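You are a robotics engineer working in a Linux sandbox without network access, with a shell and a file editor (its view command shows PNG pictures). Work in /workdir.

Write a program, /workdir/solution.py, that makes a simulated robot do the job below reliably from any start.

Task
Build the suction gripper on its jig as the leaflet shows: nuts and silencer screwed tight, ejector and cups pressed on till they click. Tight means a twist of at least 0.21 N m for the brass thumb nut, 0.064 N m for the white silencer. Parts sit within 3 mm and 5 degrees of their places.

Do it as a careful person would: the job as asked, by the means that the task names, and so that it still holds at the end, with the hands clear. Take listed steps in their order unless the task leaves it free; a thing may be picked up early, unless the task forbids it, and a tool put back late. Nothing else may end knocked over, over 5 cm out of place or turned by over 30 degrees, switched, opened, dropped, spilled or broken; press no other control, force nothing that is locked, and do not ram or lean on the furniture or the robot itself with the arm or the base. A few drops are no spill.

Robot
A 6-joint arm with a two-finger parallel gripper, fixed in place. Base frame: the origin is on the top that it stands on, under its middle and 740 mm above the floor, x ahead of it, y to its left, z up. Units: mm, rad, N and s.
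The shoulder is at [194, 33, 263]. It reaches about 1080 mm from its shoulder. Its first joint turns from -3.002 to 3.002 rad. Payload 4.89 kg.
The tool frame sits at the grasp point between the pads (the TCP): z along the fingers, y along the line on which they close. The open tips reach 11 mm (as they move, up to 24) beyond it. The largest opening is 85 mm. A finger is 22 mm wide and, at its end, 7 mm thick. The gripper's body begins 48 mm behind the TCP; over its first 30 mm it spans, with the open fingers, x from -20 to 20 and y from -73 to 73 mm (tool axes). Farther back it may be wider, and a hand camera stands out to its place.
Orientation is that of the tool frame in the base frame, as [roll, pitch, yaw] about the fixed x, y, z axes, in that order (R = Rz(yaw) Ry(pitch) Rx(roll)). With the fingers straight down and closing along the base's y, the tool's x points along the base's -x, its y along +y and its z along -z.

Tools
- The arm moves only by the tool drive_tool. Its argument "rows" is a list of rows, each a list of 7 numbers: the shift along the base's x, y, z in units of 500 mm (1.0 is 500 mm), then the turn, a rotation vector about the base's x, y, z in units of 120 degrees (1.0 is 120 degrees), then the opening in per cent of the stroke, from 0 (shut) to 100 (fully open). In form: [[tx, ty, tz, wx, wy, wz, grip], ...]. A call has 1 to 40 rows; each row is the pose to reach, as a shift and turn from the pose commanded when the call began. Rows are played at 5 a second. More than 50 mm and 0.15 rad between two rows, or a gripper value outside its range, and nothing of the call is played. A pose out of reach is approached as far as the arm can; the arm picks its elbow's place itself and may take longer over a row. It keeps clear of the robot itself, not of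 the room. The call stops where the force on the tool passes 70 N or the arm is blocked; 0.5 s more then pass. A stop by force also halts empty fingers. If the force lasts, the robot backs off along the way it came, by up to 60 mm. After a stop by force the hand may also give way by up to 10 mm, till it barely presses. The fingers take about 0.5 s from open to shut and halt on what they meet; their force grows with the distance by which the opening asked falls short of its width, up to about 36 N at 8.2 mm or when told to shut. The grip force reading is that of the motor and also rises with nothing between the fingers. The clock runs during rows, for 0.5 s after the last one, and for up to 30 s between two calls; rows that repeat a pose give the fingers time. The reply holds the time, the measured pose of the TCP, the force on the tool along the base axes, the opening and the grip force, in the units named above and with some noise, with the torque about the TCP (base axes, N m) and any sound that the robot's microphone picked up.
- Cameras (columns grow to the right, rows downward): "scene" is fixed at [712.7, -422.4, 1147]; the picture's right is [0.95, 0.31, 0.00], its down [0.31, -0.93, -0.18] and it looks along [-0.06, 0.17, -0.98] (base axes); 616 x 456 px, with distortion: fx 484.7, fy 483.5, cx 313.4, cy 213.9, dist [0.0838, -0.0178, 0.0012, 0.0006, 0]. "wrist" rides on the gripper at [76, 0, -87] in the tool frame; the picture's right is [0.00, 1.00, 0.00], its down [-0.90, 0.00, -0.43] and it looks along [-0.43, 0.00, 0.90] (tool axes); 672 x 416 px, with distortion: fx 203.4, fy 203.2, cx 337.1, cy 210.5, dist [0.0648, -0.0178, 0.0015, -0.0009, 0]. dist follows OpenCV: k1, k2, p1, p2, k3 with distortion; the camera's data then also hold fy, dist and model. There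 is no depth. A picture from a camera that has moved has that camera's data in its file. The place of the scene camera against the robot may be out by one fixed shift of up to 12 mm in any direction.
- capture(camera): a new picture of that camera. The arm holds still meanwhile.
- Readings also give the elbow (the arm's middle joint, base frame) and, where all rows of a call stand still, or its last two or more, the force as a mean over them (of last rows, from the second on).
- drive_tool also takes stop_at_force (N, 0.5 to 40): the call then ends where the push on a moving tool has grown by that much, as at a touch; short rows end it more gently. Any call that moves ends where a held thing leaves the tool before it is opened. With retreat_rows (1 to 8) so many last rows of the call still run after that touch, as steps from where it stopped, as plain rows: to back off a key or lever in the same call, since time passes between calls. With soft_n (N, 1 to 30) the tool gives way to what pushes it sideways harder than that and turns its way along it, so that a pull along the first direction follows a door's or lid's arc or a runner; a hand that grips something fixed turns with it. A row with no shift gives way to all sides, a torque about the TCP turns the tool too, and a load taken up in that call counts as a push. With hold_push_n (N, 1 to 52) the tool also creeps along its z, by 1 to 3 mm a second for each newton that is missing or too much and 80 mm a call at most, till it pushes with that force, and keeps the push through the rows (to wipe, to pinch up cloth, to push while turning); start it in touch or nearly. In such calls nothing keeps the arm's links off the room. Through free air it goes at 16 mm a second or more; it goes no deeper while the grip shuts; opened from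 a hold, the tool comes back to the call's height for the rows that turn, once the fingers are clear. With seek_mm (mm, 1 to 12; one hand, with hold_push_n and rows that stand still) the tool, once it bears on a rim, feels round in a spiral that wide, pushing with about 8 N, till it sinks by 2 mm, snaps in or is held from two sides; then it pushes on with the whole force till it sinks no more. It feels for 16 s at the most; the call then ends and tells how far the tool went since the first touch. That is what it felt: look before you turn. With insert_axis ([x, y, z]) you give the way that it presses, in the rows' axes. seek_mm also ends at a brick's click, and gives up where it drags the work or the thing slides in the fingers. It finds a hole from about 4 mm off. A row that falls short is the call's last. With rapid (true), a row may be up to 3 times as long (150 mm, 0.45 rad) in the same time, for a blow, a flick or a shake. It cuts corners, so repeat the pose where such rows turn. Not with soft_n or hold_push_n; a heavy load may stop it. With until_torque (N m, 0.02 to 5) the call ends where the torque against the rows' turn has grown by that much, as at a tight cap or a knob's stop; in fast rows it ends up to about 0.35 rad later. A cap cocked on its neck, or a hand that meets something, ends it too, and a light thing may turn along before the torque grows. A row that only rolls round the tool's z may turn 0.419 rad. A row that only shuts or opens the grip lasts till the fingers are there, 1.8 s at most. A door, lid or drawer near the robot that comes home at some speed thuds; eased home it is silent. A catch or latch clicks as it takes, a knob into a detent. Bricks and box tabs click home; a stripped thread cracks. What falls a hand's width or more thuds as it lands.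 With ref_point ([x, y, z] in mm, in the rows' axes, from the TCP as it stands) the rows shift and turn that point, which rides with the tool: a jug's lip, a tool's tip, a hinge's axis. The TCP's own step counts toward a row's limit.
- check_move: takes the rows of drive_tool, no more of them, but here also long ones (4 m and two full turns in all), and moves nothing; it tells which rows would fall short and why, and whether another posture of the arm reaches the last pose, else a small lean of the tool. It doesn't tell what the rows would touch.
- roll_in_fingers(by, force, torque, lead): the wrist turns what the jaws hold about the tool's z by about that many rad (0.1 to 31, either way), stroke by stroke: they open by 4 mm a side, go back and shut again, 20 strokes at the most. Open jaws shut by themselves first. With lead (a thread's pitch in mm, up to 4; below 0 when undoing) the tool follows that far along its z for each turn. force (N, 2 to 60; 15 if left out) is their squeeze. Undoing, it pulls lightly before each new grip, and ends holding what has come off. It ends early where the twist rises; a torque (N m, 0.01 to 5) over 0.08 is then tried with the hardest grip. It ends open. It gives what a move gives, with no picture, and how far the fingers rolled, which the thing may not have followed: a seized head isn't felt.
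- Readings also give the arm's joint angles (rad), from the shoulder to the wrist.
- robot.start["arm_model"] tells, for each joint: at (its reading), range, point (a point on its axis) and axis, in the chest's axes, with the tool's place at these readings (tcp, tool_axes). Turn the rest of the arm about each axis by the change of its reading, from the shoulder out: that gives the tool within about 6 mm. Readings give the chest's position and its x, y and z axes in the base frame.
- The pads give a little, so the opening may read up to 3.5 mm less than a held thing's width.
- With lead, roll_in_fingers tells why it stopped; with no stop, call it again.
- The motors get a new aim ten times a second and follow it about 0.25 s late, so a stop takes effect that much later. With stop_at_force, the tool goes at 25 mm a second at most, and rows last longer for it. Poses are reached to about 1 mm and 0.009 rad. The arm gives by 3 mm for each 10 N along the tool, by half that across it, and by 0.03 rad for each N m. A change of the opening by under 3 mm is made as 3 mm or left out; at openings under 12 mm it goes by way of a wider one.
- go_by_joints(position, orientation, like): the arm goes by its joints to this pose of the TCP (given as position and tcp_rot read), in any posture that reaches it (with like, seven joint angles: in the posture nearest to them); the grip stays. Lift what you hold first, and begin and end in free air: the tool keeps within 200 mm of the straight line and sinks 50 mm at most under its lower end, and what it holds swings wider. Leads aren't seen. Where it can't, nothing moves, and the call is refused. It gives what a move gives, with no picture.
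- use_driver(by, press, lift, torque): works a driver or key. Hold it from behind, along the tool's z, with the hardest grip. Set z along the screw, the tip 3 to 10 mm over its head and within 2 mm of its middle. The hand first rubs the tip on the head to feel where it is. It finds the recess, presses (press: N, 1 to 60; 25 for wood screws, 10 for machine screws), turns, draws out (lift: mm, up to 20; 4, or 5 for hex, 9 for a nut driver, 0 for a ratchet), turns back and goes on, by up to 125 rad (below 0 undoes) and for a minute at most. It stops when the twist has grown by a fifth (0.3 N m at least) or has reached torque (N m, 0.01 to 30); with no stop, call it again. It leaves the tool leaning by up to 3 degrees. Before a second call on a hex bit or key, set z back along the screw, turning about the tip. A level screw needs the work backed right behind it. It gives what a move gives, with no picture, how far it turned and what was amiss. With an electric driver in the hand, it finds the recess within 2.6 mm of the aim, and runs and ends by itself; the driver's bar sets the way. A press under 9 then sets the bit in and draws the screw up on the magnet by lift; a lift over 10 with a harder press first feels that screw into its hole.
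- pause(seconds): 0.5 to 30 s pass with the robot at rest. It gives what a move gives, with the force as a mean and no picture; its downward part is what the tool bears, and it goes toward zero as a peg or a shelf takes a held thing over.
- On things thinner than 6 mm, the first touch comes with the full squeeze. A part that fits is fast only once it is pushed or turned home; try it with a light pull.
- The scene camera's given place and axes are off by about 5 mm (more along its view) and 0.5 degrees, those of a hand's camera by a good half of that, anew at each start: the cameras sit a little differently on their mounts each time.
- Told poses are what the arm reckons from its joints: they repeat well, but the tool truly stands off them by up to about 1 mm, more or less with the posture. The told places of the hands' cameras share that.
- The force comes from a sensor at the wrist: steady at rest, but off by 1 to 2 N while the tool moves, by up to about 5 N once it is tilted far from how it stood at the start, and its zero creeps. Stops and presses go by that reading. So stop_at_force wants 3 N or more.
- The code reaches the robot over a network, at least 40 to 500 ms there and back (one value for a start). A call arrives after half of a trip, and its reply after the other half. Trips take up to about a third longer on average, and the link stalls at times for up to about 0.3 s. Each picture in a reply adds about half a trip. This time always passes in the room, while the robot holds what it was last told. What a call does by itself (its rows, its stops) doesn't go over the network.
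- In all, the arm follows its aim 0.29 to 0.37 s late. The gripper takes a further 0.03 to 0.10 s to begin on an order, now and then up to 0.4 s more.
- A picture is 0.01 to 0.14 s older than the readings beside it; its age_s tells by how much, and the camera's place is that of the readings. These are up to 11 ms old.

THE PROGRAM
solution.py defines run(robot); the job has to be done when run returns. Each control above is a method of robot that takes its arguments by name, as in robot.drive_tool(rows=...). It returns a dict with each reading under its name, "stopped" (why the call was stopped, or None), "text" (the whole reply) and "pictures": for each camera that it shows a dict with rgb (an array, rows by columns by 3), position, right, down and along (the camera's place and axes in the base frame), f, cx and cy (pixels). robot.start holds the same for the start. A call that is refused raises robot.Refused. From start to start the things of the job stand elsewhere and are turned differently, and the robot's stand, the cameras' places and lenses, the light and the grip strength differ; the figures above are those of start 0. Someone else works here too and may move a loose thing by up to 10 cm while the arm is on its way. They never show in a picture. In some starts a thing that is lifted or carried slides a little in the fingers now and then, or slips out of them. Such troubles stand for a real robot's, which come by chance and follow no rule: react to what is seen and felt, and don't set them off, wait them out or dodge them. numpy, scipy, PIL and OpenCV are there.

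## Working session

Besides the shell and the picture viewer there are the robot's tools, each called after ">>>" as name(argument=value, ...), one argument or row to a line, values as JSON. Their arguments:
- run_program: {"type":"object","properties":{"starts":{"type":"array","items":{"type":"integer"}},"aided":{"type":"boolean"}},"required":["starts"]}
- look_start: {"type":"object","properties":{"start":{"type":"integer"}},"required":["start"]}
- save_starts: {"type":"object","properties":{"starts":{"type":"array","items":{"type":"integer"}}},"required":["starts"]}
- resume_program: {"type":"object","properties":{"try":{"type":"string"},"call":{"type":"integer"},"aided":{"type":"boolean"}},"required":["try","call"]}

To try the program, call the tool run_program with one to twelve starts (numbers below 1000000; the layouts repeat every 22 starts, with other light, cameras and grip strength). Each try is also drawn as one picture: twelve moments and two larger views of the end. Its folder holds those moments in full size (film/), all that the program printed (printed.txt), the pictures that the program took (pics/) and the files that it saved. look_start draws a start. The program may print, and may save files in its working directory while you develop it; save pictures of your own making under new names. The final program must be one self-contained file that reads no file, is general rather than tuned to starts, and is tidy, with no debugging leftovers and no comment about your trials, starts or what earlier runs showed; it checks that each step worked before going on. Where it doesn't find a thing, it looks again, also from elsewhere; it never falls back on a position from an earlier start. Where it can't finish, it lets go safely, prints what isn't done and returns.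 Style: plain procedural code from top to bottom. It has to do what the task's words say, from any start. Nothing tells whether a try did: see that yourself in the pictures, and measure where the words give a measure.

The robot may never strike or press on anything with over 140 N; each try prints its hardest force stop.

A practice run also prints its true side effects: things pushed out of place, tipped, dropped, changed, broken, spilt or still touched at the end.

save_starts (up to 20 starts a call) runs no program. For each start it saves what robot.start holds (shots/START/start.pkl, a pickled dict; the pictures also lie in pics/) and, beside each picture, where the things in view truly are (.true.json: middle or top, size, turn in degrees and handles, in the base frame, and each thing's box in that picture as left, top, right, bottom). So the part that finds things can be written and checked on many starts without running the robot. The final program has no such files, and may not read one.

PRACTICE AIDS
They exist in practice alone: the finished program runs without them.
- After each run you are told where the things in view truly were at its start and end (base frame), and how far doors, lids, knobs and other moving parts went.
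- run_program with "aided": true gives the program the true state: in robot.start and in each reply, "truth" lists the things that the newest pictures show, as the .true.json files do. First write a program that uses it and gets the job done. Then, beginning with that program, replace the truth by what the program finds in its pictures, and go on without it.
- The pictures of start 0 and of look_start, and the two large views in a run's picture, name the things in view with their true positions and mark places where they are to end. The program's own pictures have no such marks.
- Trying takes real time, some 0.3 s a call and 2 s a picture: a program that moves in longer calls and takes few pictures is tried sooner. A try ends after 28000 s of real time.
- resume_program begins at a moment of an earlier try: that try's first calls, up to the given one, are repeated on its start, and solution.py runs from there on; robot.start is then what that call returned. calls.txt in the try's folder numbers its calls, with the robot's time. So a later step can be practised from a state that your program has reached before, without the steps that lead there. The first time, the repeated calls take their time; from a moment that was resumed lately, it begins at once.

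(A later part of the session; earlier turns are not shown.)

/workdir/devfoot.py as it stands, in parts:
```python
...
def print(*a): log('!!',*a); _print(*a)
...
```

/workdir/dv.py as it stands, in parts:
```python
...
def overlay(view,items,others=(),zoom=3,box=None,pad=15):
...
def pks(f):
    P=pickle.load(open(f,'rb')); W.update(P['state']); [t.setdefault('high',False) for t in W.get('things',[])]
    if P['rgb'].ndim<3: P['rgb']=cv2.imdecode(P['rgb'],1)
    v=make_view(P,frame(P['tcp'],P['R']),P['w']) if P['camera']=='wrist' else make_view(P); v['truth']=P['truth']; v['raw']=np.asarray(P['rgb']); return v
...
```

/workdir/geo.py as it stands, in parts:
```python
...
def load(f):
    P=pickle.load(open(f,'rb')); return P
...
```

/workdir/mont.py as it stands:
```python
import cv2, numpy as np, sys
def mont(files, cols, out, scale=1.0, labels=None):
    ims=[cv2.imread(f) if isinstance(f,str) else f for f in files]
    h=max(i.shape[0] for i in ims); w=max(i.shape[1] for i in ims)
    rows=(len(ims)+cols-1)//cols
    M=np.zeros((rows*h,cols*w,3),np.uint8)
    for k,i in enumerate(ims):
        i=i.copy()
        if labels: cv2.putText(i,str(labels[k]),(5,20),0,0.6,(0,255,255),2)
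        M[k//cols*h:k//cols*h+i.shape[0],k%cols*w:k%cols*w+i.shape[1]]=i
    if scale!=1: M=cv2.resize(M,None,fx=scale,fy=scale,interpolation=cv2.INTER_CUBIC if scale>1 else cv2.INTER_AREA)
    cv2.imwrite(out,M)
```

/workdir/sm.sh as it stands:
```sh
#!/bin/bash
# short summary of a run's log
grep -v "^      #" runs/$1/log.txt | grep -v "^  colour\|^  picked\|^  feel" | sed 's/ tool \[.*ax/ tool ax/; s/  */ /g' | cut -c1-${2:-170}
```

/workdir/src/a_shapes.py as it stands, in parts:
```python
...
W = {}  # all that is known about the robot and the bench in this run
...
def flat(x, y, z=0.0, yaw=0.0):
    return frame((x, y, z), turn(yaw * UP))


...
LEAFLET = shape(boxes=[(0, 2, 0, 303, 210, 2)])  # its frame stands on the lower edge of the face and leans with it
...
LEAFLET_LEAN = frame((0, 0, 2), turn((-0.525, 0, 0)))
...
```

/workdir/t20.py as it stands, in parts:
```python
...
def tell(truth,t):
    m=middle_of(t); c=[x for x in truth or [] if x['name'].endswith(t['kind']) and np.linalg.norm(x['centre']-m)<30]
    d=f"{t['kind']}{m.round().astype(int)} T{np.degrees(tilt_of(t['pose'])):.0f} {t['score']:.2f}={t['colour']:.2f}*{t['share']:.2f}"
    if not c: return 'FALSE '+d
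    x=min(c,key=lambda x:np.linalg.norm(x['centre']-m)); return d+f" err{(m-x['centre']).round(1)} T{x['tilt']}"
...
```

```bash
cd /workdir && ./sm.sh 034_start88 230 | sed -n 1,140p
```

```text
== find_bench call 0 t0 real 0
 calibrate True [ 600.2 -109.9 0. ] y-0.2 ax[0. 0. 1.] eye [ 1.65 -1.15 -4.91] [-0.24 0.07 0.71]
 leaflet True [626.6 74.1 0. ] y1.0 ax[0. 0. 1.] -> [625. 80.8 0.6] y0.2 ax[-0. 0. 1.]
 scan: rail[411 -86 22] T0 0.77=0.85*0.68 err[ 0.3 0.3 -0.5] T0 | cup[ 687 -287 16] T0 0.73=0.84*0.72 err[-0.5 0. -0.5] T0 | sleeve[1065 -18 11] T0 0.72=0.87*0.66 err[ 0.3 -0.1 0.1] T0 | cup[528 35 17] T0 0.70=0.85*0.66 err[ 0.5 0
== lay_out call 76 t71.9 real 275
 scan: sleeve[1065 -18 11] T0 0.80=0.93*0.72 err[ 0.2 -0.2 -0.2] T0
 pick sleeve[1065 -18 11] T0 0.80=0.93*0.72 err[ 0.2 -0.2 -0.2] T0 tool ax[ 0.37 -0.13 -0.92] open 33
 in_hand moved [-0.3 0. 0. ] [ 0. 0. -0.] err[-0.1 0.5 0.2] T0
 let go sleeve [931.3 129.3 -0.3] y90.0 ax[ 0. -0. 1.] tool ax [ 0.13 0.37 -0.92]
 scan: nut[706 6 10] T17 0.67=0.84*0.68 err[0.1 0.4 0.1] T16
 pick nut[706 6 10] T17 0.67=0.84*0.68 err[0.1 0.4 0.1] T16 tool ax[ 0.11 -0.24 -0.96] open 42
 in_hand moved [-0.4 0.1 0. ] [ 0. 0. -0.] err[-0.2 -0.7 -0.2] T1
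 let go nut [301.1 191.5 -0.1] y-99.3 ax[0. 0. 1.] tool ax [-0.01 -0.15 -0.99]
 scan: nut[814 26 8] T0 0.74=0.88*0.68 err[ 0.1 0.3 -0.1] T0 | sleeve[789 -69 19] T0 0.72=0.87*0.66 err[-0. 0.4 -0.1] T0 | silencer[857 -6 11] T90 0.40=0.72*0.38 err[ 0.3 0.6 -0.2] T90
 pick silencer[857 -6 11] T90 0.40=0.72*0.38 err[ 0.3 0.6 -0.2] T90 tool ax[-0.28 0.49 -0.83] open 28
 in_hand moved [-0.3 -0. 0. ] [-0. 0. 0.] err[-0.2 -1. 0.2] T1
 let go silencer [330.6 101. 0.1] y-21.9 ax[0. 0. 1.] tool ax [ 0.01 -0.82 -0.57]
== mount spine call 193 t290.9 real 680
 scan: spine[ 269 -267 20] T0 0.66=0.79*0.58 err[ 0. 0.2 -0.5] T0
 pick spine[ 269 -267 20] T0 0.66=0.79*0.58 err[ 0. 0.2 -0.5] T0 tool ax[ 0. -0. -1.] open 56
 in_hand moved [-0.1 0.1 -0. ] [ 0. -0.1 0.2] err[ 0.4 0.7 -0. ] T0
 plan {'spine': 'C', 'rail': 'A', 'nut': 'D', 'ejector': 'C', 'silencer': 'E', 'sleeve': 'C', 'cup': 'E'}
 in after 3 calls at [ 0.4 0. -0.2]
 SABOTAGE C spine [ 600.7 -109.9 39.8] y179.9 ax[-0.01 0. 1. ]
!! Trying again: the spine has left the fingers.
 scan: rail[411 -86 23] T0 0.76=0.81*0.72 err[ 0.2 0.5 -0.1] T0 | cup[ 687 -287 17] T0 0.75=0.84*0.75 err[-0.8 0.2 -0.3] T0 | nut[814 26 8] T0 0.70=0.82*0.71 err[ 0.5 -0.5 0.1] T0 | sleeve[789 -69 19] T0 0.70=0.82*0.69 err[ 0.2 -0
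 left_at spine spine[ 600 -110 60] T0 0.56=0.78*0.58 err[ 0.4 0.1 -0.1] T0 [ 0.25 -0.05 0.43]
== mount rail call 260 t419.9 real 1210
 scan: rail[411 -86 22] T0 0.75=0.86*0.63 err[ 0.2 0.1 -0.6] T0
 pick rail[411 -86 22] T0 0.75=0.86*0.63 err[ 0.2 0.1 -0.6] T0 tool ax[-0. 0. -1.] open 42
 in_hand moved [ 0.3 0.3 -0. ] [-0.1 0.1 0.1] err[-0.4 -0.1 -1.1] T0
 SABOTAGE A rail [ 505. -110.1 93.6] y90.0 ax[0. 0. 1.]
!! Trying again: the rail has left the fingers.
 scan: rail[311 -90 23] T0 0.75=0.87*0.61 err[0.4 0.2 0.2] T0 | cup[ 687 -287 17] T0 0.65=0.77*0.68 err[-1. -0.4 -0.2] T0 | cup[529 34 17] T0 0.62=0.82*0.57 err[ 1. -0.5 -0.3] T0 | rail[ 505 -110 79] T0 0.57=0.66*0.61 err[ 0.1 0.2
 left_at rail rail[ 505 -110 78] T0 0.53=0.71*0.61 err[ 0.4 0.1 -1.4] T0 [ 0.55 0.11 -1.24]
== mount rail call 387 t539.4 real 1533
 scan: rail[311 -90 23] T0 0.79=0.87*0.68 err[-0.2 -0.1 -0.4] T0
 pick rail[311 -90 23] T0 0.79=0.87*0.68 err[-0.2 -0.1 -0.4] T0 tool ax[-0.01 0.2 -0.98] open 42
 in_hand moved [0.1 0.1 0. ] [ 0. -0. 0.1] err[-0.3 0.6 -0.5] T0
 let go rail [ 360.6 -109.7 -0.2] y153.0 ax[ 0. -0. 1.] tool ax [-0.18 0.09 -0.98]
 scan: rail[ 361 -110 22] T0 0.79=0.87*0.68 err[-0.1 0.1 -0.5] T0
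 pick rail[ 361 -110 22] T0 0.79=0.87*0.68 err[-0.1 0.1 -0.5] T0 tool ax[-0. -0. -1.] open 42
 in_hand moved [ 0.5 0.5 -0. ] [-0.1 0. 0.2] err[-0.1 0.4 -1.2] T0
 in after 3 calls at [ 0.4 0.2 -0.5]
 let go rail [ 695.4 -109.3 55.4] y90.2 ax[0. 0. 1.] tool ax [-0.01 -0. -1. ]
== mount nut call 456 t634.7 real 1649
 scan: nut[814 26 8] T0 0.77=0.85*0.77 err[ 0.2 0.3 -0.2] T0
 pick nut[814 26 8] T0 0.77=0.85*0.77 err[ 0.2 0.3 -0.2] T0 tool ax[-0. 0. -1.] open 42
 in_hand moved [0. 0.1 0. ] [0. 0. 0.] err[ 0.2 -0.1 -0.8] T1
 SABOTAGE D nut [ 505.1 -109.2 81.9] y-30.1 ax[ 0. -0.01 1. ]
!! Trying again: the nut has left the fingers.
 scan: cup[529 35 17] T0 0.70=0.84*0.67 err[ 1. -0.2 -0.2] T0 | cup[ 687 -287 17] T0 0.62=0.73*0.71 err[-0.9 -0.2 -0.2] T0
 left_at nut nut[ 505 -110 85] T0 0.65=0.80*0.70 err[ 0.3 -0.1 0.3] T0 [-0.01 -0.34 7.25]
 pick nut[ 505 -110 85] T0 0.65=0.80*0.70 err[ 0.3 -0.1 0.3] T0 tool ax[-0. 0. -1.] open 42
 screwed 7.2
== mount nut call 608 t908.4 real 1965
 scan: nut[301 192 8] T0 0.74=0.86*0.72 err[ 0.3 0. -0.2] T0
 pick nut[301 192 8] T0 0.74=0.86*0.72 err[ 0.3 0. -0.2] T0 tool ax[-0. 0. -1.] open 42
 in_hand moved [-0.5 0.1 -0. ] [ 0. -0. -0.] err[ 0.5 -0.2 -0.1] T0
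 in after 3 calls at [ 0.1 -0.2 7.2]
 screwed 7.3
== mount ejector call 649 t1127.2 real 2198
 scan: ejector[ 197 -116 13] T0 0.76=0.86*0.65 err[ 0.1 0.1 -0.2] T0
 pick ejector[ 197 -116 13] T0 0.76=0.86*0.65 err[ 0.1 0.1 -0.2] T0 tool ax[-0.51 -0.24 -0.83] open 42
 in_hand moved [-0.3 0.3 0. ] [ 0. -0.1 0.1] err[-1.3 -0.5 -0.2] T0
 let go ejector [ 240.2 -229.5 -0.4] y-4.9 ax[0. 0. 1.] tool ax [-0.56 0.05 -0.83]
 scan: ejector[ 241 -229 13] T0 0.81=0.86*0.72 err[ 0.3 0.1 -0.2] T0
 pick ejector[ 241 -229 13] T0 0.81=0.86*0.72 err[ 0.3 0.1 -0.2] T0 tool ax[ 0. 0. -1.] open 42
 in_hand moved [-0.3 0.2 0. ] [ 0. -0.1 0.1] err[0.6 0.3 0.2] T0
 in after 3 calls at [ 0.2 -0.3 1.1]
 SABOTAGE C ejector [ 599.9 -109.9 57.1] y179.4 ax[ 0.01 -0.01 1. ]
!! Trying again: the ejector has left the fingers.
 scan: cup[ 687 -287 17] T0 0.79=0.87*0.77 err[-0.7 0.2 -0.3] T0 | sleeve[789 -69 19] T0 0.75=0.87*0.70 err[ 0.1 -0.5 -0.1] T0 | cup[529 35 17] T0 0.63=0.77*0.65 err[ 0.7 0. -0.1] T0 | ejector[ 602 -116 82] T34 0.26=0.52*0.35 err[
 left_at ejector ejector[ 600 -110 70] T0 0.64=0.85*0.62 err[-0.2 -0.1 0.1] T0 [-0.12 -0.36 1.13]
 pick ejector[ 600 -110 70] T0 0.64=0.85*0.62 err[-0.2 -0.1 0.1] T0 tool ax[ 0. 0. -1.] open 42
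 let go ejector [ 600.4 -110. 55.8] y-0.5 ax[-0. -0. 1.] tool ax [ 0. 0. -1.]
== mount silencer call 868 t1319.4 real 2428
 scan: 
 scan: 
 scan: 
!! Trying again: there is no room to move the silencer.
== carry_leaflet call 1096 t1440.4 real 2593
 leaflet True [625. 80.8 0.6] y0.2 ax[-0. 0. 1.] -> [623.5 79.3 1.1] y-0.0 ax[-0. 0. 1.]
 leaflet True [674.8 79.8 0. ] y-0.0 ax[0. 0. 1.] -> [677.4 80.9 -0.2] y-0.2 ax[ 0. -0. 1.]
 scan: 
 scan: 
 scan: 
!! Trying again: there is no room to move the silencer.
 scan: 
 scan: 
 scan: 
!! Trying again: there is no room to move the silencer.
 scan: 
 scan: 
 scan: 
!! Trying again: there is no room to move the silencer.
 scan: 
 scan: 
 scan: 
!! Trying again: there is no room to move the silencer.
 scan: 
 scan: 
 scan: 
!! Trying again: there is no room to move the silencer.
 scan: 
 scan: 
 scan: 
!! Trying again: there is no room to move the silencer.
 scan: 
 scan: 
 scan: 
!! Trying again: there is no room to move the silencer.
 scan: 
 scan: 
 scan: 
!! Trying again: there is no room to move the silencer.
 scan: 
 scan: 
 scan: 
!! Trying again: there is no room to move the silencer.
 scan: 
 scan: 
 scan: 
!! Trying again: there is no room to move the silencer.
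 scan: 
 scan: 
 scan: 
!! Trying again: there is no room to move the silencer.
!! Giving up: there is no room to move the silencer.
== carry_leaflet call 3507 t2661.4 real 3983
 leaflet True [677.4 80.9 -0.2] y-0.2 ax[ 0. -0. 1.] -> [674.4 83.1 0.7] y-0.4 ax[-0. -0. 1.]
 leaflet True [624. 79.3 0. ] y0.1 ax[0. 0. 1.] -> [629.7 80.4 -0.2] y-0.1 ax[ 0. -0. 1.]
!! Not fitted: 1 x silencer, 4 x sleeve, 4 x cup.
real 4021.4833147525787
```

```bash
cd /workdir && cat dv.py t20.py ed.py mkck.py; ls runs/034_start88 | head -20
```

```text
import pickle, json, glob, sys, time
from mont import mont
for _f in sorted(glob.glob('/workdir/src/[a-y]_*.py')): exec(compile(open(_f).read(),_f,'exec'),globals())
W['eye']=np.eye(4)
np.set_printoptions(suppress=True,precision=2,linewidth=170)
def pk(f):
    P=pickle.load(open(f,'rb')); return make_view(P,frame(P['tcp'],P['R']),P['w'])
def overlay(view,items,others=(),zoom=3,box=None,pad=15):
    E=[seen_edges(f,p,view,others)[1] for f,p in items]; A=np.concatenate(E+[np.zeros((0,2))])
    if box is None:
        if len(A)==0: return np.zeros((50,50,3),np.uint8)
        box=np.r_[np.maximum(A.min(0)-pad,0),A.max(0)+pad].astype(int)
    im=view['image'][box[1]:box[3],box[0]:box[2],::-1].clip(0,255).astype(np.uint8)
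    if zoom>20: zoom=zoom/max(im.shape[:2])
    im=cv2.resize(im,None,fx=zoom,fy=zoom,interpolation=cv2.INTER_CUBIC)
    for k,e in enumerate(E):
      for u in e: cv2.circle(im,tuple(np.round(((u-box[:2]+.5)*zoom-.5)*8).astype(int)),6,[(0,255,0),(255,0,255),(0,255,255)][k%3],-1,cv2.LINE_AA,3)
    return im
def pp(T): return f"{T[:3,3].round(2)} yaw {np.degrees(yaw_of(T)):.2f} ax {T[:3,2].round(3)}"
def pks(f):
    P=pickle.load(open(f,'rb')); W.update(P['state']); [t.setdefault('high',False) for t in W.get('things',[])]
    if P['rgb'].ndim<3: P['rgb']=cv2.imdecode(P['rgb'],1)
    v=make_view(P,frame(P['tcp'],P['R']),P['w']) if P['camera']=='wrist' else make_view(P); v['truth']=P['truth']; v['raw']=np.asarray(P['rgb']); return v
def crop(v,point,half=45,zoom=4):
    u=np.round(project(v,np.array(point,float))).astype(int); im=cv2.copyMakeBorder(v['raw'][...,::-1].copy(),200,200,200,200,0)
    return cv2.resize(im[u[1]+200-half:u[1]+200+half,u[0]+200-half:u[0]+200+half],None,fx=zoom,fy=zoom,interpolation=cv2.INTER_CUBIC)
import kin
def true_things(s):
    out=[]
    for t in kin.truth(s%22):
        k=t['name'].split()[-1]; c=np.array(t['centre'],float); yaw=np.radians(t['yaw'])
        if k not in SHAPES: continue
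        if t['tilt']<5: pose=flat(c[0],c[1],t['foot_top_z'][0],yaw+(np.pi/2 if k=='rail' else 0))
        else: pose=frame(c,turn(swing(UP,heading(yaw+np.pi))*t['tilt']/90))@frame(-SHAPES[k]['middle'])
        out.append({'kind':k,'pose':pose,'tilt':t['tilt'],'c':c})
    return out
def true_leaflet(s):
    L=[t for t in kin.truth(s%22) if t['name']=='leaflet']
    return flat(*L[0]['centre'][:2],0,np.radians(L[0]['yaw']))@flat(0,-96) if L else None
from dv import *
def tell(truth,t):
    m=middle_of(t); c=[x for x in truth or [] if x['name'].endswith(t['kind']) and np.linalg.norm(x['centre']-m)<30]
    d=f"{t['kind']}{m.round().astype(int)} T{np.degrees(tilt_of(t['pose'])):.0f} {t['score']:.2f}={t['colour']:.2f}*{t['share']:.2f}"
    if not c: return 'FALSE '+d
    x=min(c,key=lambda x:np.linalg.norm(x['centre']-m)); return d+f" err{(m-x['centre']).round(1)} T{x['tilt']}"
def rescan(run,ns,place,reach=70):
    V=[pks(f'runs/{run}/v{n:04d}.pkl') for n in ns]; old=list(W['things']); t0=time.time(); scan(V,flat(*place),(reach,reach))
    print('%.1fs'%(time.time()-t0),' | '.join(tell(V[-1]['truth'],t) for t in W['things'] if not any(t is x for x in old))); return V
def sub(f,a,b,n=1):
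    f='/workdir/'+f; s=open(f).read(); assert s.count(a)>=1,(f,a); s=s.replace(a,b) if n==0 else s.replace(a,b,n); open(f,'w').write(s)
def between(f,a,b,new):
    f='/workdir/'+f; s=open(f).read(); i=s.index(a); j=s.index(b,i) if b else len(s); open(f,'w').write(s[:i]+new+s[j:])
import sys
print('CK=',repr(open(f'runs/{sys.argv[1]}/ck_{sys.argv[2]}.pkl','rb').read()))
calls.txt
ck_193.pkl
ck_260.pkl
ck_387.pkl
ck_456.pkl
ck_608.pkl
ck_649.pkl
ck_76.pkl
ck_868.pkl
film
film.png
log.txt
pics
printed.txt
solution.py
v0001.pkl
v0009.pkl
v0015.pkl
v0021.pkl
v0027.pkl
```

```bash
cd /workdir && grep -n "== mount silencer" -A40 runs/034_start88/log.txt | cut -c1-220; ls runs/034_start88/v08[6-9]* runs/034_start88/v09[0-2]*
```

```text
504:== mount silencer call 868 t1319.4 real 2428
505-      #910 drive 9  t1337.5 p[470.5, -97.4, 100.9] F[0.7, 0.2, -1.0] w85.1/0.0
506-      #911 drive 1  t1338.5 p[470.6, -97.4, 100.9] F[1.1, 0.6, -1.0] w85.1/0.1
507-      #912 capture
508-      #936 drive 10  t1349.6 p[463.1, -127.2, 100.2] F[-0.1, 0.2, -0.9] w85.1/0.1
509-      #937 drive 1  t1350.7 p[463.0, -127.2, 100.2] F[0.3, 0.5, -1.1] w85.1/0.0
510-      #938 capture
511-  scan: 
512-      #956 drive 11  t1360.1 p[484.1, -147.5, 100.4] F[0.1, -0.1, -0.6] w85.1/0.0
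513-      #957 drive 1  t1361.2 p[484.1, -147.5, 100.5] F[0.5, -0.1, 0.0] w85.1/0.0
514-      #958 capture
515-  scan: 
516-      #1086 drive 3  t1411.6 p[484.1, -147.5, 100.5] F[0.5, -0.3, 0.0] w85.1/0.0
517-      #1087 drive 1  t1412.7 p[484.0, -147.6, 100.5] F[0.4, 0.0, -0.1] w85.1/0.2
518-      #1088 capture
519-  scan: 
520-!! Trying again: there is no room to move the silencer.
521-      #1089 drive 3  t1432.9 p[484.1, -147.6, 100.5] F[0.2, -0.1, -0.1] w85.1/0.0
522-      #1090 drive 5  t1434.8 p[484.0, -147.9, 150.4] F[0.1, -0.3, -0.4] w85.1/0.0
523-      #1094 drive 13  t1439.3 p[866.9, 92.5, 220.2] F[-0.3, 0.4, -0.9] w85.1/0.0
524-      #1095 drive 1  t1440.4 p[867.0, 92.4, 220.2] F[-0.1, 0.2, -0.9] w85.1/0.1
525-      #1096 capture
526-== carry_leaflet  call 1096 t1440.4 real 2593
527-      #1100 drive 14  t1445.5 p[667.8, 106.1, 431.7] F[0.6, 0.6, -0.5] w85.1/0.1
528-      #1101 drive 1  t1446.5 p[668.0, 106.1, 431.6] F[0.3, 0.7, -0.7] w85.1/0.0
529-      #1102 capture
530-      #1106 drive 17  t1452.2 p[539.6, 158.5, 432.2] F[0.3, 0.2, -0.9] w85.1/0.2
531-      #1107 drive 1  t1453.3 p[539.7, 158.5, 432.2] F[0.3, 0.1, -0.8] w85.1/0.0
532-      #1108 capture
533-  leaflet True [625.   80.8   0.6] y0.2 ax[-0.  0.  1.] -> [623.5  79.3   1.1] y-0.0 ax[-0.  0.  1.]
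534-      #1110 drive 7  t1456.7 p[622.6, 265.0, 318.9] F[1.8, 1.2, -1.0] w50.4/0.1
535-      #1111 drive 7 [5] t1460.4 p[622.4, 229.7, 258.4] F[1.8, 1.7, -0.3] w50.4/0.0
536-      #1112 drive 3  t1462.3 p[622.2, 229.7, 258.5] F[1.6, 2.1, -0.4] w2.8/29.7
537-      #1113 drive 4  t1464.0 p[674.0, 231.4, 265.7] F[1.2, 1.1, -4.0] w2.8/29.5
538-      #1114 drive 8 [4] t1466.4 p[673.9, 231.3, 258.6] F[0.8, 1.3, -2.7] w2.8/29.8 stopped in row 8: FORCE
539-      #1115 drive 3  t1468.0 p[674.2, 231.0, 257.9] F[1.1, 1.2, -0.7] w49.6/0.1
540-      #1116 drive 4  t1469.7 p[673.4, 267.4, 319.2] F[1.0, 1.4, -0.8] w49.6/0.2
541-      #1120 drive 13  t1474.3 p[652.0, 264.1, 431.4] F[0.6, -0.1, -0.2] w85.1/0.0
542-      #1121 drive 1  t1475.3 p[652.0, 264.2, 431.3] F[0.8, 0.0, -0.3] w85.1/0.0
543-      #1122 capture
544-  leaflet True [674.8  79.8   0. ] y-0.0 ax[0. 0. 1.] -> [677.4  80.9  -0.2] y-0.2 ax[ 0. -0.  1.]
runs/034_start88/v0868.pkl
runs/034_start88/v0912.pkl
```

```bash
cd /workdir && cat > t40.py <<'E'
from t20 import *
v=pks('runs/034_start88/v0912.pkl')
for t in W['things']: print(t['placed'],t['high'],tell(v['truth'],t))
print(v['truth'] and [(x['name'],x['centre']) for x in v['truth']])
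V=[pks(f'runs/034_start88/v{n:04d}.pkl') for n in (912,938,958)]
cv2.imwrite('v/a.png',np.vstack([x['raw'][...,::-1] for x in V]))
E
python3 t40.py; grep "scan:" runs/034_start88/log.txt | grep -o "silencer\[[^|]*" 
```

```text
False False cup[ 830 -143   25] T0 0.69=0.81*0.69 err[ 0.  -0.  -0.1] T0
False False cup[935  45  17] T0 0.67=0.83*0.64 err[ 0.6  0.4 -0.2] T0
False False sleeve[ 874 -283   11] T0 0.66=0.88*0.56 err[ 0.2  1.2 -0. ] T0
False False sleeve[ 903 -220   19] T0 0.59=0.79*0.55 err[0.4 0.6 0.1] T0
False False sleeve[931 129  11] T0 0.80=0.93*0.72 err[ 0.3  0.3 -0.3] T0
False False FALSE silencer[ 492 -119   21] T90 0.25=0.49*0.32
True True spine[ 600 -110   59] T0 0.56=0.78*0.58 err[-0.1  0.3 -0.5] T0
True True rail[ 505 -110   79] T0 0.53=0.71*0.61 err[ 1.4 -0.9 -0.2] T0
True False rail[ 695 -110   79] T0 0.79=0.87*0.68 err[ 1.3  0.3 -0.3] T0
True True nut[ 505 -109   78] T0 0.65=0.80*0.70 err[ 0.  -0.2  0.1] T0
True False nut[ 695 -111   78] T0 0.74=0.86*0.72 err[ 0.1  0.3 -0.1] T0
False False cup[ 687 -287   17] T0 0.79=0.87*0.77 err[-0.7  0.2 -0.3] T0
False False sleeve[789 -69  19] T0 0.75=0.87*0.70 err[ 0.1 -0.5 -0.1] T0
False False cup[529  35  17] T0 0.63=0.77*0.65 err[ 0.7  0.  -0.1] T0
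True True ejector[ 600 -110   69] T0 0.64=0.85*0.62 err[-0.4  0.2 -0. ] T0
[('gripper spine', [600.0, -110.0, 60.0]), ('black cup rail', [504.0, -109.0, 79.0]), ('yellow buffer sleeve', [903.0, -221.0, 19.0]), ('yellow buffer sleeve', [931.0, 129.0, 11.0]), ('black cup rail', [694.0, -110.0, 79.0]), ('yellow buffer sleeve', [789.0, -69.0, 19.0]), ('yellow buffer sleeve', [874.0, -284.0, 11.0]), ('brass thumb nut', [695.0, -111.0, 78.0]), ('blue suction cup', [528.0, 35.0, 17.0]), ('blue suction cup', [934.0, 45.0, 17.0]), ('brass thumb nut', [505.0, -109.0, 78.0]), ('blue suction cup', [830.0, -143.0, 25.0]), ('blue suction cup', [688.0, -287.0, 17.0]), ('red vacuum ejector', [600.0, -110.0, 69.0]), ('white silencer', [330.0, 101.0, 17.0]), ('leaflet', [623.0, 176.0, 133.0])]
silencer[859  -7  13] T91 0.37=0.69*0.40 err[1.6 0.3 2. ] T90
silencer[857  -6  11] T90 0.40=0.72*0.38 err[ 0.3  0.6 -0.2] T90
silencer[ 492 -119   21] T90 0.25=0.49*0.32 
```

```bash
cd /workdir && grep -n "carry_leaflet\|  leaflet\|!!\|leant\|== mount" runs/034_start91/log.txt | cut -c1-220; cat runs/034_start91/printed.txt | tail -30 | cut -c1-400
```

```text
17:  leaflet True [495.8 -90.7   0. ] y1.8 ax[0. 0. 1.] -> [486.1 -86.3   0.3] y1.9 ax[ 0.01 -0.01  1.  ]
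47:== carry_leaflet  call 82 t107.7 real 284
54:  leaflet True [486.1 -86.3   0.3] y1.9 ax[ 0.01 -0.01  1.  ] -> [488.3 -88.5   0.4] y1.6 ax[ 0.01 -0.01  1.  ]
65:  leaflet True [807.1 -84.7   0. ] y1.9 ax[0. 0. 1.] -> [826.1 -84.7  -0.3] y2.2 ax[ 0. -0.  1.]
72:  leaflet True [826.1 -84.7  -0.3] y2.2 ax[ 0. -0.  1.] -> [818.6 -82.9   0.4] y2.3 ax[ 0.   -0.01  1.  ]
83:  leaflet True [806.3 -85.1   0. ] y1.9 ax[0. 0. 1.] -> [816.5 -85.7  -0.4] y2.2 ax[ 0. -0.  1.]
258:== mount spine call 376 t522.6 real 1117
297:!! Trying again: the spine has left the fingers.
317:== mount rail call 449 t641.0 real 1675
382:== mount rail call 518 t727.9 real 1762
415:== mount nut call 551 t770.2 real 1807
443:!! Trying again: the nut has left the fingers.
538:== mount nut call 845 t1163.0 real 2283
607:== mount ejector call 920 t1435.7 real 2617
673:!! Trying again: the ejector has left the fingers.
713:== mount silencer call 1152 t1624.9 real 2829
755:!! Trying again: the silencer has left the fingers.
795:== mount sleeve call 1349 t1867.3 real 3090
831:== mount sleeve call 1384 t1910.5 real 3130
867:== mount sleeve call 1419 t1955.0 real 3170
901:== mount sleeve call 1452 t1999.0 real 3211
934:== mount cup call 1488 t2040.8 real 3252
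967:!! Trying again: the cup has left the fingers.
1004:== mount cup call 1572 t2136.7 real 3345
1042:== mount cup call 1609 t2189.0 real 3403
1079:== mount cup call 1645 t2239.5 real 3458
1115:== carry_leaflet  call 1680 t2282.1 real 3505
1122:  leaflet False [816.5 -85.7  -0.4] y2.2 ax[ 0. -0.  1.] -> [816.5 -85.7  -0.4] y2.2 ax[ 0. -0.  1.]
1123:!! Trying again: the leaflet is not where it was.
1131:  leaflet False [585.  -35.4   0. ] y-5.5 ax[0. 0. 1.] -> [585.  -35.4   0. ] y-5.5 ax[0. 0. 1.]
1132:!! Trying again: the leaflet is not where it was.
1140:  leaflet False [496.5  29.4   0. ] y-8.7 ax[0. 0. 1.] -> [496.5  29.4   0. ] y-8.7 ax[0. 0. 1.]
1141:!! Trying again: the leaflet is not where it was.
1149:  leaflet False [528.   15.8   0. ] y-8.1 ax[0. 0. 1.] -> [528.   15.8   0. ] y-8.1 ax[0. 0. 1.]
1150:!! Trying again: the leaflet is not where it was.
1158:  leaflet False [514.6  23.9   0. ] y-8.7 ax[0. 0. 1.] -> [514.6  23.9   0. ] y-8.7 ax[0. 0. 1.]
1159:!! Trying again: the leaflet is not where it was.
1167:  leaflet False [519.8  24.2   0. ] y-11.3 ax[0. 0. 1.] -> [519.8  24.2   0. ] y-11.3 ax[0. 0. 1.]
1168:!! Trying again: the leaflet is not where it was.
1176:  leaflet False [515.6  21.3   0. ] y-9.4 ax[0. 0. 1.] -> [515.6  21.3   0. ] y-9.4 ax[0. 0. 1.]
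1177:!! Trying again: the leaflet is not where it was.
1185:  leaflet False [519.3  28.9   0. ] y-13.2 ax[0. 0. 1.] -> [519.3  28.9   0. ] y-13.2 ax[0. 0. 1.]
1186:!! Trying again: the leaflet is not where it was.
1194:  leaflet False [520.7   0.6   0. ] y-12.5 ax[0. 0. 1.] -> [520.7   0.6   0. ] y-12.5 ax[0. 0. 1.]
1195:!! Trying again: the leaflet is not where it was.
1203:  leaflet False [513.1  37.5   0. ] y-11.9 ax[0. 0. 1.] -> [513.1  37.5   0. ] y-11.9 ax[0. 0. 1.]
1204:!! Trying again: the leaflet is not where it was.
1212:  leaflet False [ 493.  -147.1    0. ] y-3.6 ax[0. 0. 1.] -> [ 493.  -147.1    0. ] y-3.6 ax[0. 0. 1.]
1213:!! Trying again: the leaflet is not where it was.
1221:  leaflet False [585.3 -40.9   0. ] y-2.4 ax[0. 0. 1.] -> [585.3 -40.9   0. ] y-2.4 ax[0. 0. 1.]
1222:!! Trying again: the leaflet is not where it was.
1223:!! Giving up: the leaflet is not where it was.
1224:!! The gripper is built.
Trying again: the spine has left the fingers.
Trying again: the nut has left the fingers.
Trying again: the ejector has left the fingers.
Trying again: the silencer has left the fingers.
Trying again: the cup has left the fingers.
Trying again: the leaflet is not where it was.
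Trying again: the leaflet is not where it was.
Trying again: the leaflet is not where it was.
Trying again: the leaflet is not where it was.
Trying again: the leaflet is not where it was.
Trying again: the leaflet is not where it was.
Trying again: the leaflet is not where it was.
Trying again: the leaflet is not where it was.
Trying again: the leaflet is not where it was.
Trying again: the leaflet is not where it was.
Trying again: the leaflet is not where it was.
Trying again: the leaflet is not where it was.
Giving up: the leaflet is not where it was.
The gripper is built.
```

```bash
cd /workdir && cat > t41.py <<'E'
import pickle,glob,sys
last=None
for f in sorted(glob.glob(f'runs/{sys.argv[1]}/v*.pkl')):
    P=pickle.load(open(f,'rb'))
    L=[(x['centre'],x['yaw'],x.get('tilt')) for x in P['truth'] or [] if x['name']=='leaflet']
    if L and L!=last: print(f[-9:],L); last=L
E
python3 t41.py 034_start91
```

```text
v0001.pkl [([485.0, 8.0, 133.0], 1.0, 0)]
v0108.pkl [([804.0, 12.0, 133.0], 2.0, 0)]
v0134.pkl [([796.0, 12.0, 133.0], 2.0, 0)]
v1158.pkl [([791.0, 30.0, 133.0], -3.0, 0)]
v1164.pkl [([791.0, 43.0, 133.0], -6.0, 0)]
```

```bash
cd /workdir && sed -n 44,86p runs/034_start91/log.txt | cut -c1-200; echo; sed -n 713,735p runs/034_start91/log.txt | cut -c1-250; grep -n "1158\|116[0-9]" runs/034_start91/calls.txt | head -12 | cut -c1-300
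```

```text
      #80 drive 2  t106.7 p[778.7, 38.4, 253.4] F[-0.3, -0.2, -0.4] w85.2/0.0
      #81 drive 1  t107.7 p[778.7, 38.3, 253.5] F[-0.3, -0.1, -0.2] w85.2/0.2
      #82 capture
== carry_leaflet  call 82 t107.7 real 284
      #86 drive 18  t113.5 p[545.6, 75.1, 431.6] F[0.6, 0.1, -0.1] w85.2/0.0
      #87 drive 1  t114.5 p[545.8, 75.0, 431.6] F[0.3, 0.0, -0.1] w85.2/0.0
      #88 capture
      #92 drive 16  t119.7 p[408.6, 56.0, 432.1] F[0.2, 0.4, 0.2] w85.2/0.0
      #93 drive 1  t120.7 p[408.6, 55.9, 432.1] F[0.2, 0.3, 0.2] w85.2/0.0
      #94 capture
  leaflet True [486.1 -86.3   0.3] y1.9 ax[ 0.01 -0.01  1.  ] -> [488.3 -88.5   0.4] y1.6 ax[ 0.01 -0.01  1.  ]
      #96 drive 8  t123.9 p[485.1, 94.5, 319.7] F[-0.3, -0.1, 0.6] w50.0/0.2
      #97 drive 7 [5] t127.6 p[485.6, 60.0, 258.9] F[0.3, 0.1, 0.5] w50.0/0.0
      #98 drive 3  t129.4 p[485.5, 60.2, 259.1] F[-0.2, -0.1, 0.2] w2.8/26.5
      #99 drive 17  t133.7 p[804.0, 62.8, 266.2] F[-0.3, 0.0, -2.3] w2.8/27.0
      #100 drive 8 [4] t136.0 p[804.1, 63.7, 259.2] F[0.2, 0.2, -2.1] w2.8/26.7 stopped in row 8: FORCE
      #101 drive 3  t138.1 p[803.5, 62.8, 259.8] F[0.2, 0.1, 0.4] w49.6/0.1
      #102 drive 4  t139.7 p[802.6, 97.7, 320.6] F[-0.1, 0.1, 0.4] w49.6/0.0
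      #106 drive 11  t143.7 p[759.5, 90.4, 432.0] F[-0.3, 0.0, 0.2] w85.2/0.0
      #107 drive 1  t144.7 p[759.5, 90.4, 431.9] F[-0.1, -0.1, 0.3] w85.2/0.0
      #108 capture
  leaflet True [807.1 -84.7   0. ] y1.9 ax[0. 0. 1.] -> [826.1 -84.7  -0.3] y2.2 ax[ 0. -0.  1.]
      #112 drive 4  t147.3 p[759.9, 75.4, 431.9] F[-0.1, 0.4, -0.5] w85.2/0.2
      #113 drive 1  t148.4 p[759.9, 75.4, 431.9] F[0.1, 0.4, -0.5] w85.2/0.0
      #114 capture
      #118 drive 16  t153.5 p[778.8, -62.1, 431.9] F[-0.3, 0.5, 0.0] w85.2/0.1
      #119 drive 1  t154.5 p[778.8, -62.0, 432.0] F[-0.1, 0.8, 0.1] w85.2/0.1
      #120 capture
  leaflet True [826.1 -84.7  -0.3] y2.2 ax[ 0. -0.  1.] -> [818.6 -82.9   0.4] y2.3 ax[ 0.   -0.01  1.  ]
      #122 drive 11  t158.4 p[811.1, 99.0, 320.2] F[0.3, -0.3, 0.2] w50.4/0.0
      #123 drive 7 [5] t162.0 p[812.4, 64.5, 258.9] F[0.4, 0.0, 0.6] w50.4/0.1
      #124 drive 3  t164.3 p[812.4, 64.5, 258.9] F[-0.1, 0.0, 0.4] w3.2/26.5
      #125 drive 2  t165.5 p[803.4, 62.6, 267.2] F[0.3, 0.2, -2.5] w2.8/25.8
      #126 drive 8 [4] t167.8 p[803.9, 62.3, 259.7] F[-0.2, -0.2, -2.0] w3.2/26.2 stopped in row 8: FORCE
      #127 drive 3  t169.7 p[803.4, 61.8, 260.1] F[0.1, -0.1, 0.2] w50.0/0.1
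      #128 drive 4  t171.3 p[802.3, 96.5, 320.5] F[-0.2, -0.1, -0.3] w50.0/0.1
      #132 drive 11  t175.2 p[757.7, 90.2, 431.4] F[-0.2, 0.0, -0.3] w85.2/0.1
      #133 drive 1  t176.3 p[757.8, 90.2, 431.3] F[-0.2, 0.2, -0.2] w85.2/0.0
      #134 capture
  leaflet True [806.3 -85.1   0. ] y1.9 ax[0. 0. 1.] -> [816.5 -85.7  -0.4] y2.2 ax[ 0. -0.  1.]
      #138 drive 21  t182.5 p[274.1, -383.2, 211.0] F[-0.1, 0.1, 0.0] w85.2/0.1
      #139 drive 1  t183.5 p[274.0, -383.3, 211.0] F[-0.1, 0.1, 0.2] w85.2/0.0
      #140 capture

== mount silencer call 1152 t1624.9 real 2829
      #1156 drive 10  t1629.4 p[564.4, 30.2, 90.4] F[-0.1, -0.1, 1.0] w85.2/0.1
      #1157 drive 1  t1630.5 p[564.6, 29.9, 90.3] F[-0.5, -0.3, 0.6] w85.2/0.0
      #1158 capture
      #1162 drive 9  t1634.2 p[557.9, 66.7, 77.7] F[0.1, 0.0, 0.5] w85.2/0.1
      #1163 drive 1  t1635.2 p[557.8, 66.7, 77.5] F[0.0, 0.0, 0.5] w85.2/0.1
      #1164 capture
  scan: 
      #1168 drive 5  t1642.4 p[520.2, 104.0, 171.2] F[0.0, 0.1, 0.5] w85.2/0.0
      #1169 drive 1  t1643.5 p[520.2, 103.8, 171.3] F[0.0, 0.1, 0.5] w85.2/0.1
      #1170 capture
      #1174 drive 12  t1647.9 p[548.7, 2.9, 195.0] F[-0.2, 0.3, 0.2] w85.2/0.0
      #1175 drive 1  t1649.0 p[548.7, 3.0, 194.9] F[0.0, 0.3, 0.4] w85.2/0.1
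      #1176 capture
  scan: sleeve[500 -50  11] T0 0.79=0.88*0.76 err[0.7 0.4 0. ] T0 | sleeve[440  40  11] T0 0.74=0.90*0.66 err[0.  0.1 0. ] T0 | silencer[586  17  11] T90 0.15=0.38*0.22 
      #1180 drive 7  t1659.5 p[371.5, -52.0, 101.6] F[-0.1, 0.5, 0.1] w85.2/0.0
      #1181 drive 1  t1660.5 p[371.6, -52.0, 101.6] F[0.1, 0.6, 0.3] w85.2/0.1
      #1182 capture
      #1186 drive 16  t1665.7 p[380.2, -54.9, 102.4] F[-0.5, 0.4, 0.6] w85.2/0.1
      #1187 drive 1  t1666.7 p[380.1, -54.8, 102.3] F[0.1, 0.4, 0.4] w85.2/0.0
      #1188 capture
  scan: silencer[381 -50  17] T0 0.45=0.69*0.45 err[0.  0.5 0.1] T0
  pick silencer[381 -50  17] T0 0.45=0.69*0.45 err[0.  0.5 0.1] T0 tool [381.  -50.5  37.2] y-90.0 ax[ 0. -0. -1.] open 34
842:842 1160.5 s roll_in_fingers
843:843 1162.0 s drive_tool
844:844 1163.0 s drive_tool
845:845 1163.2 s capture
846:846 1164.0 s check_move
847:847 1164.3 s check_move
848:848 1164.5 s check_move
849:849 1164.7 s check_move
850:850 1165.0 s check_move
851:851 1167.5 s drive_tool
852:852 1168.6 s drive_tool
853:853 1168.8 s capture
```

```bash
cd /workdir && cat > t42.py <<'E'
from dv import *
ims=[]
for n in (108,120,134,88):
    v=pks(f'runs/034_start91/v{n:04d}.pkl')
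    L=[x for x in v['truth'] if x['name']=='leaflet'][0]; print(L)
    T=flat(*L['centre'][:2],0,np.radians(L['yaw']))@flat(0,-96)
    ims.append(overlay(v,[(LEAFLET,T@LEAFLET_LEAN)],zoom=1.3,box=(0,0,672,416)))
cv2.imwrite('v/a.png',np.vstack([np.hstack(ims[:2]),np.hstack(ims[2:])]))
E
python3 t42.py
```

```text
{'name': 'leaflet', 'centre': [804.0, 12.0, 133.0], 'size': [420.0, 193.0, 265.0], 'yaw': 2.0, 'tilt': 0, 'foot_top_z': [0.0, 265.0]}
{'name': 'leaflet', 'centre': [804.0, 12.0, 133.0], 'size': [420.0, 193.0, 265.0], 'yaw': 2.0, 'tilt': 0, 'foot_top_z': [0.0, 265.0]}
{'name': 'leaflet', 'centre': [796.0, 12.0, 133.0], 'size': [420.0, 193.0, 265.0], 'yaw': 2.0, 'tilt': 0, 'foot_top_z': [0.0, 265.0]}
{'name': 'leaflet', 'centre': [485.0, 8.0, 133.0], 'size': [420.0, 193.0, 265.0], 'yaw': 1.0, 'tilt': 0, 'foot_top_z': [0.0, 265.0]}
```

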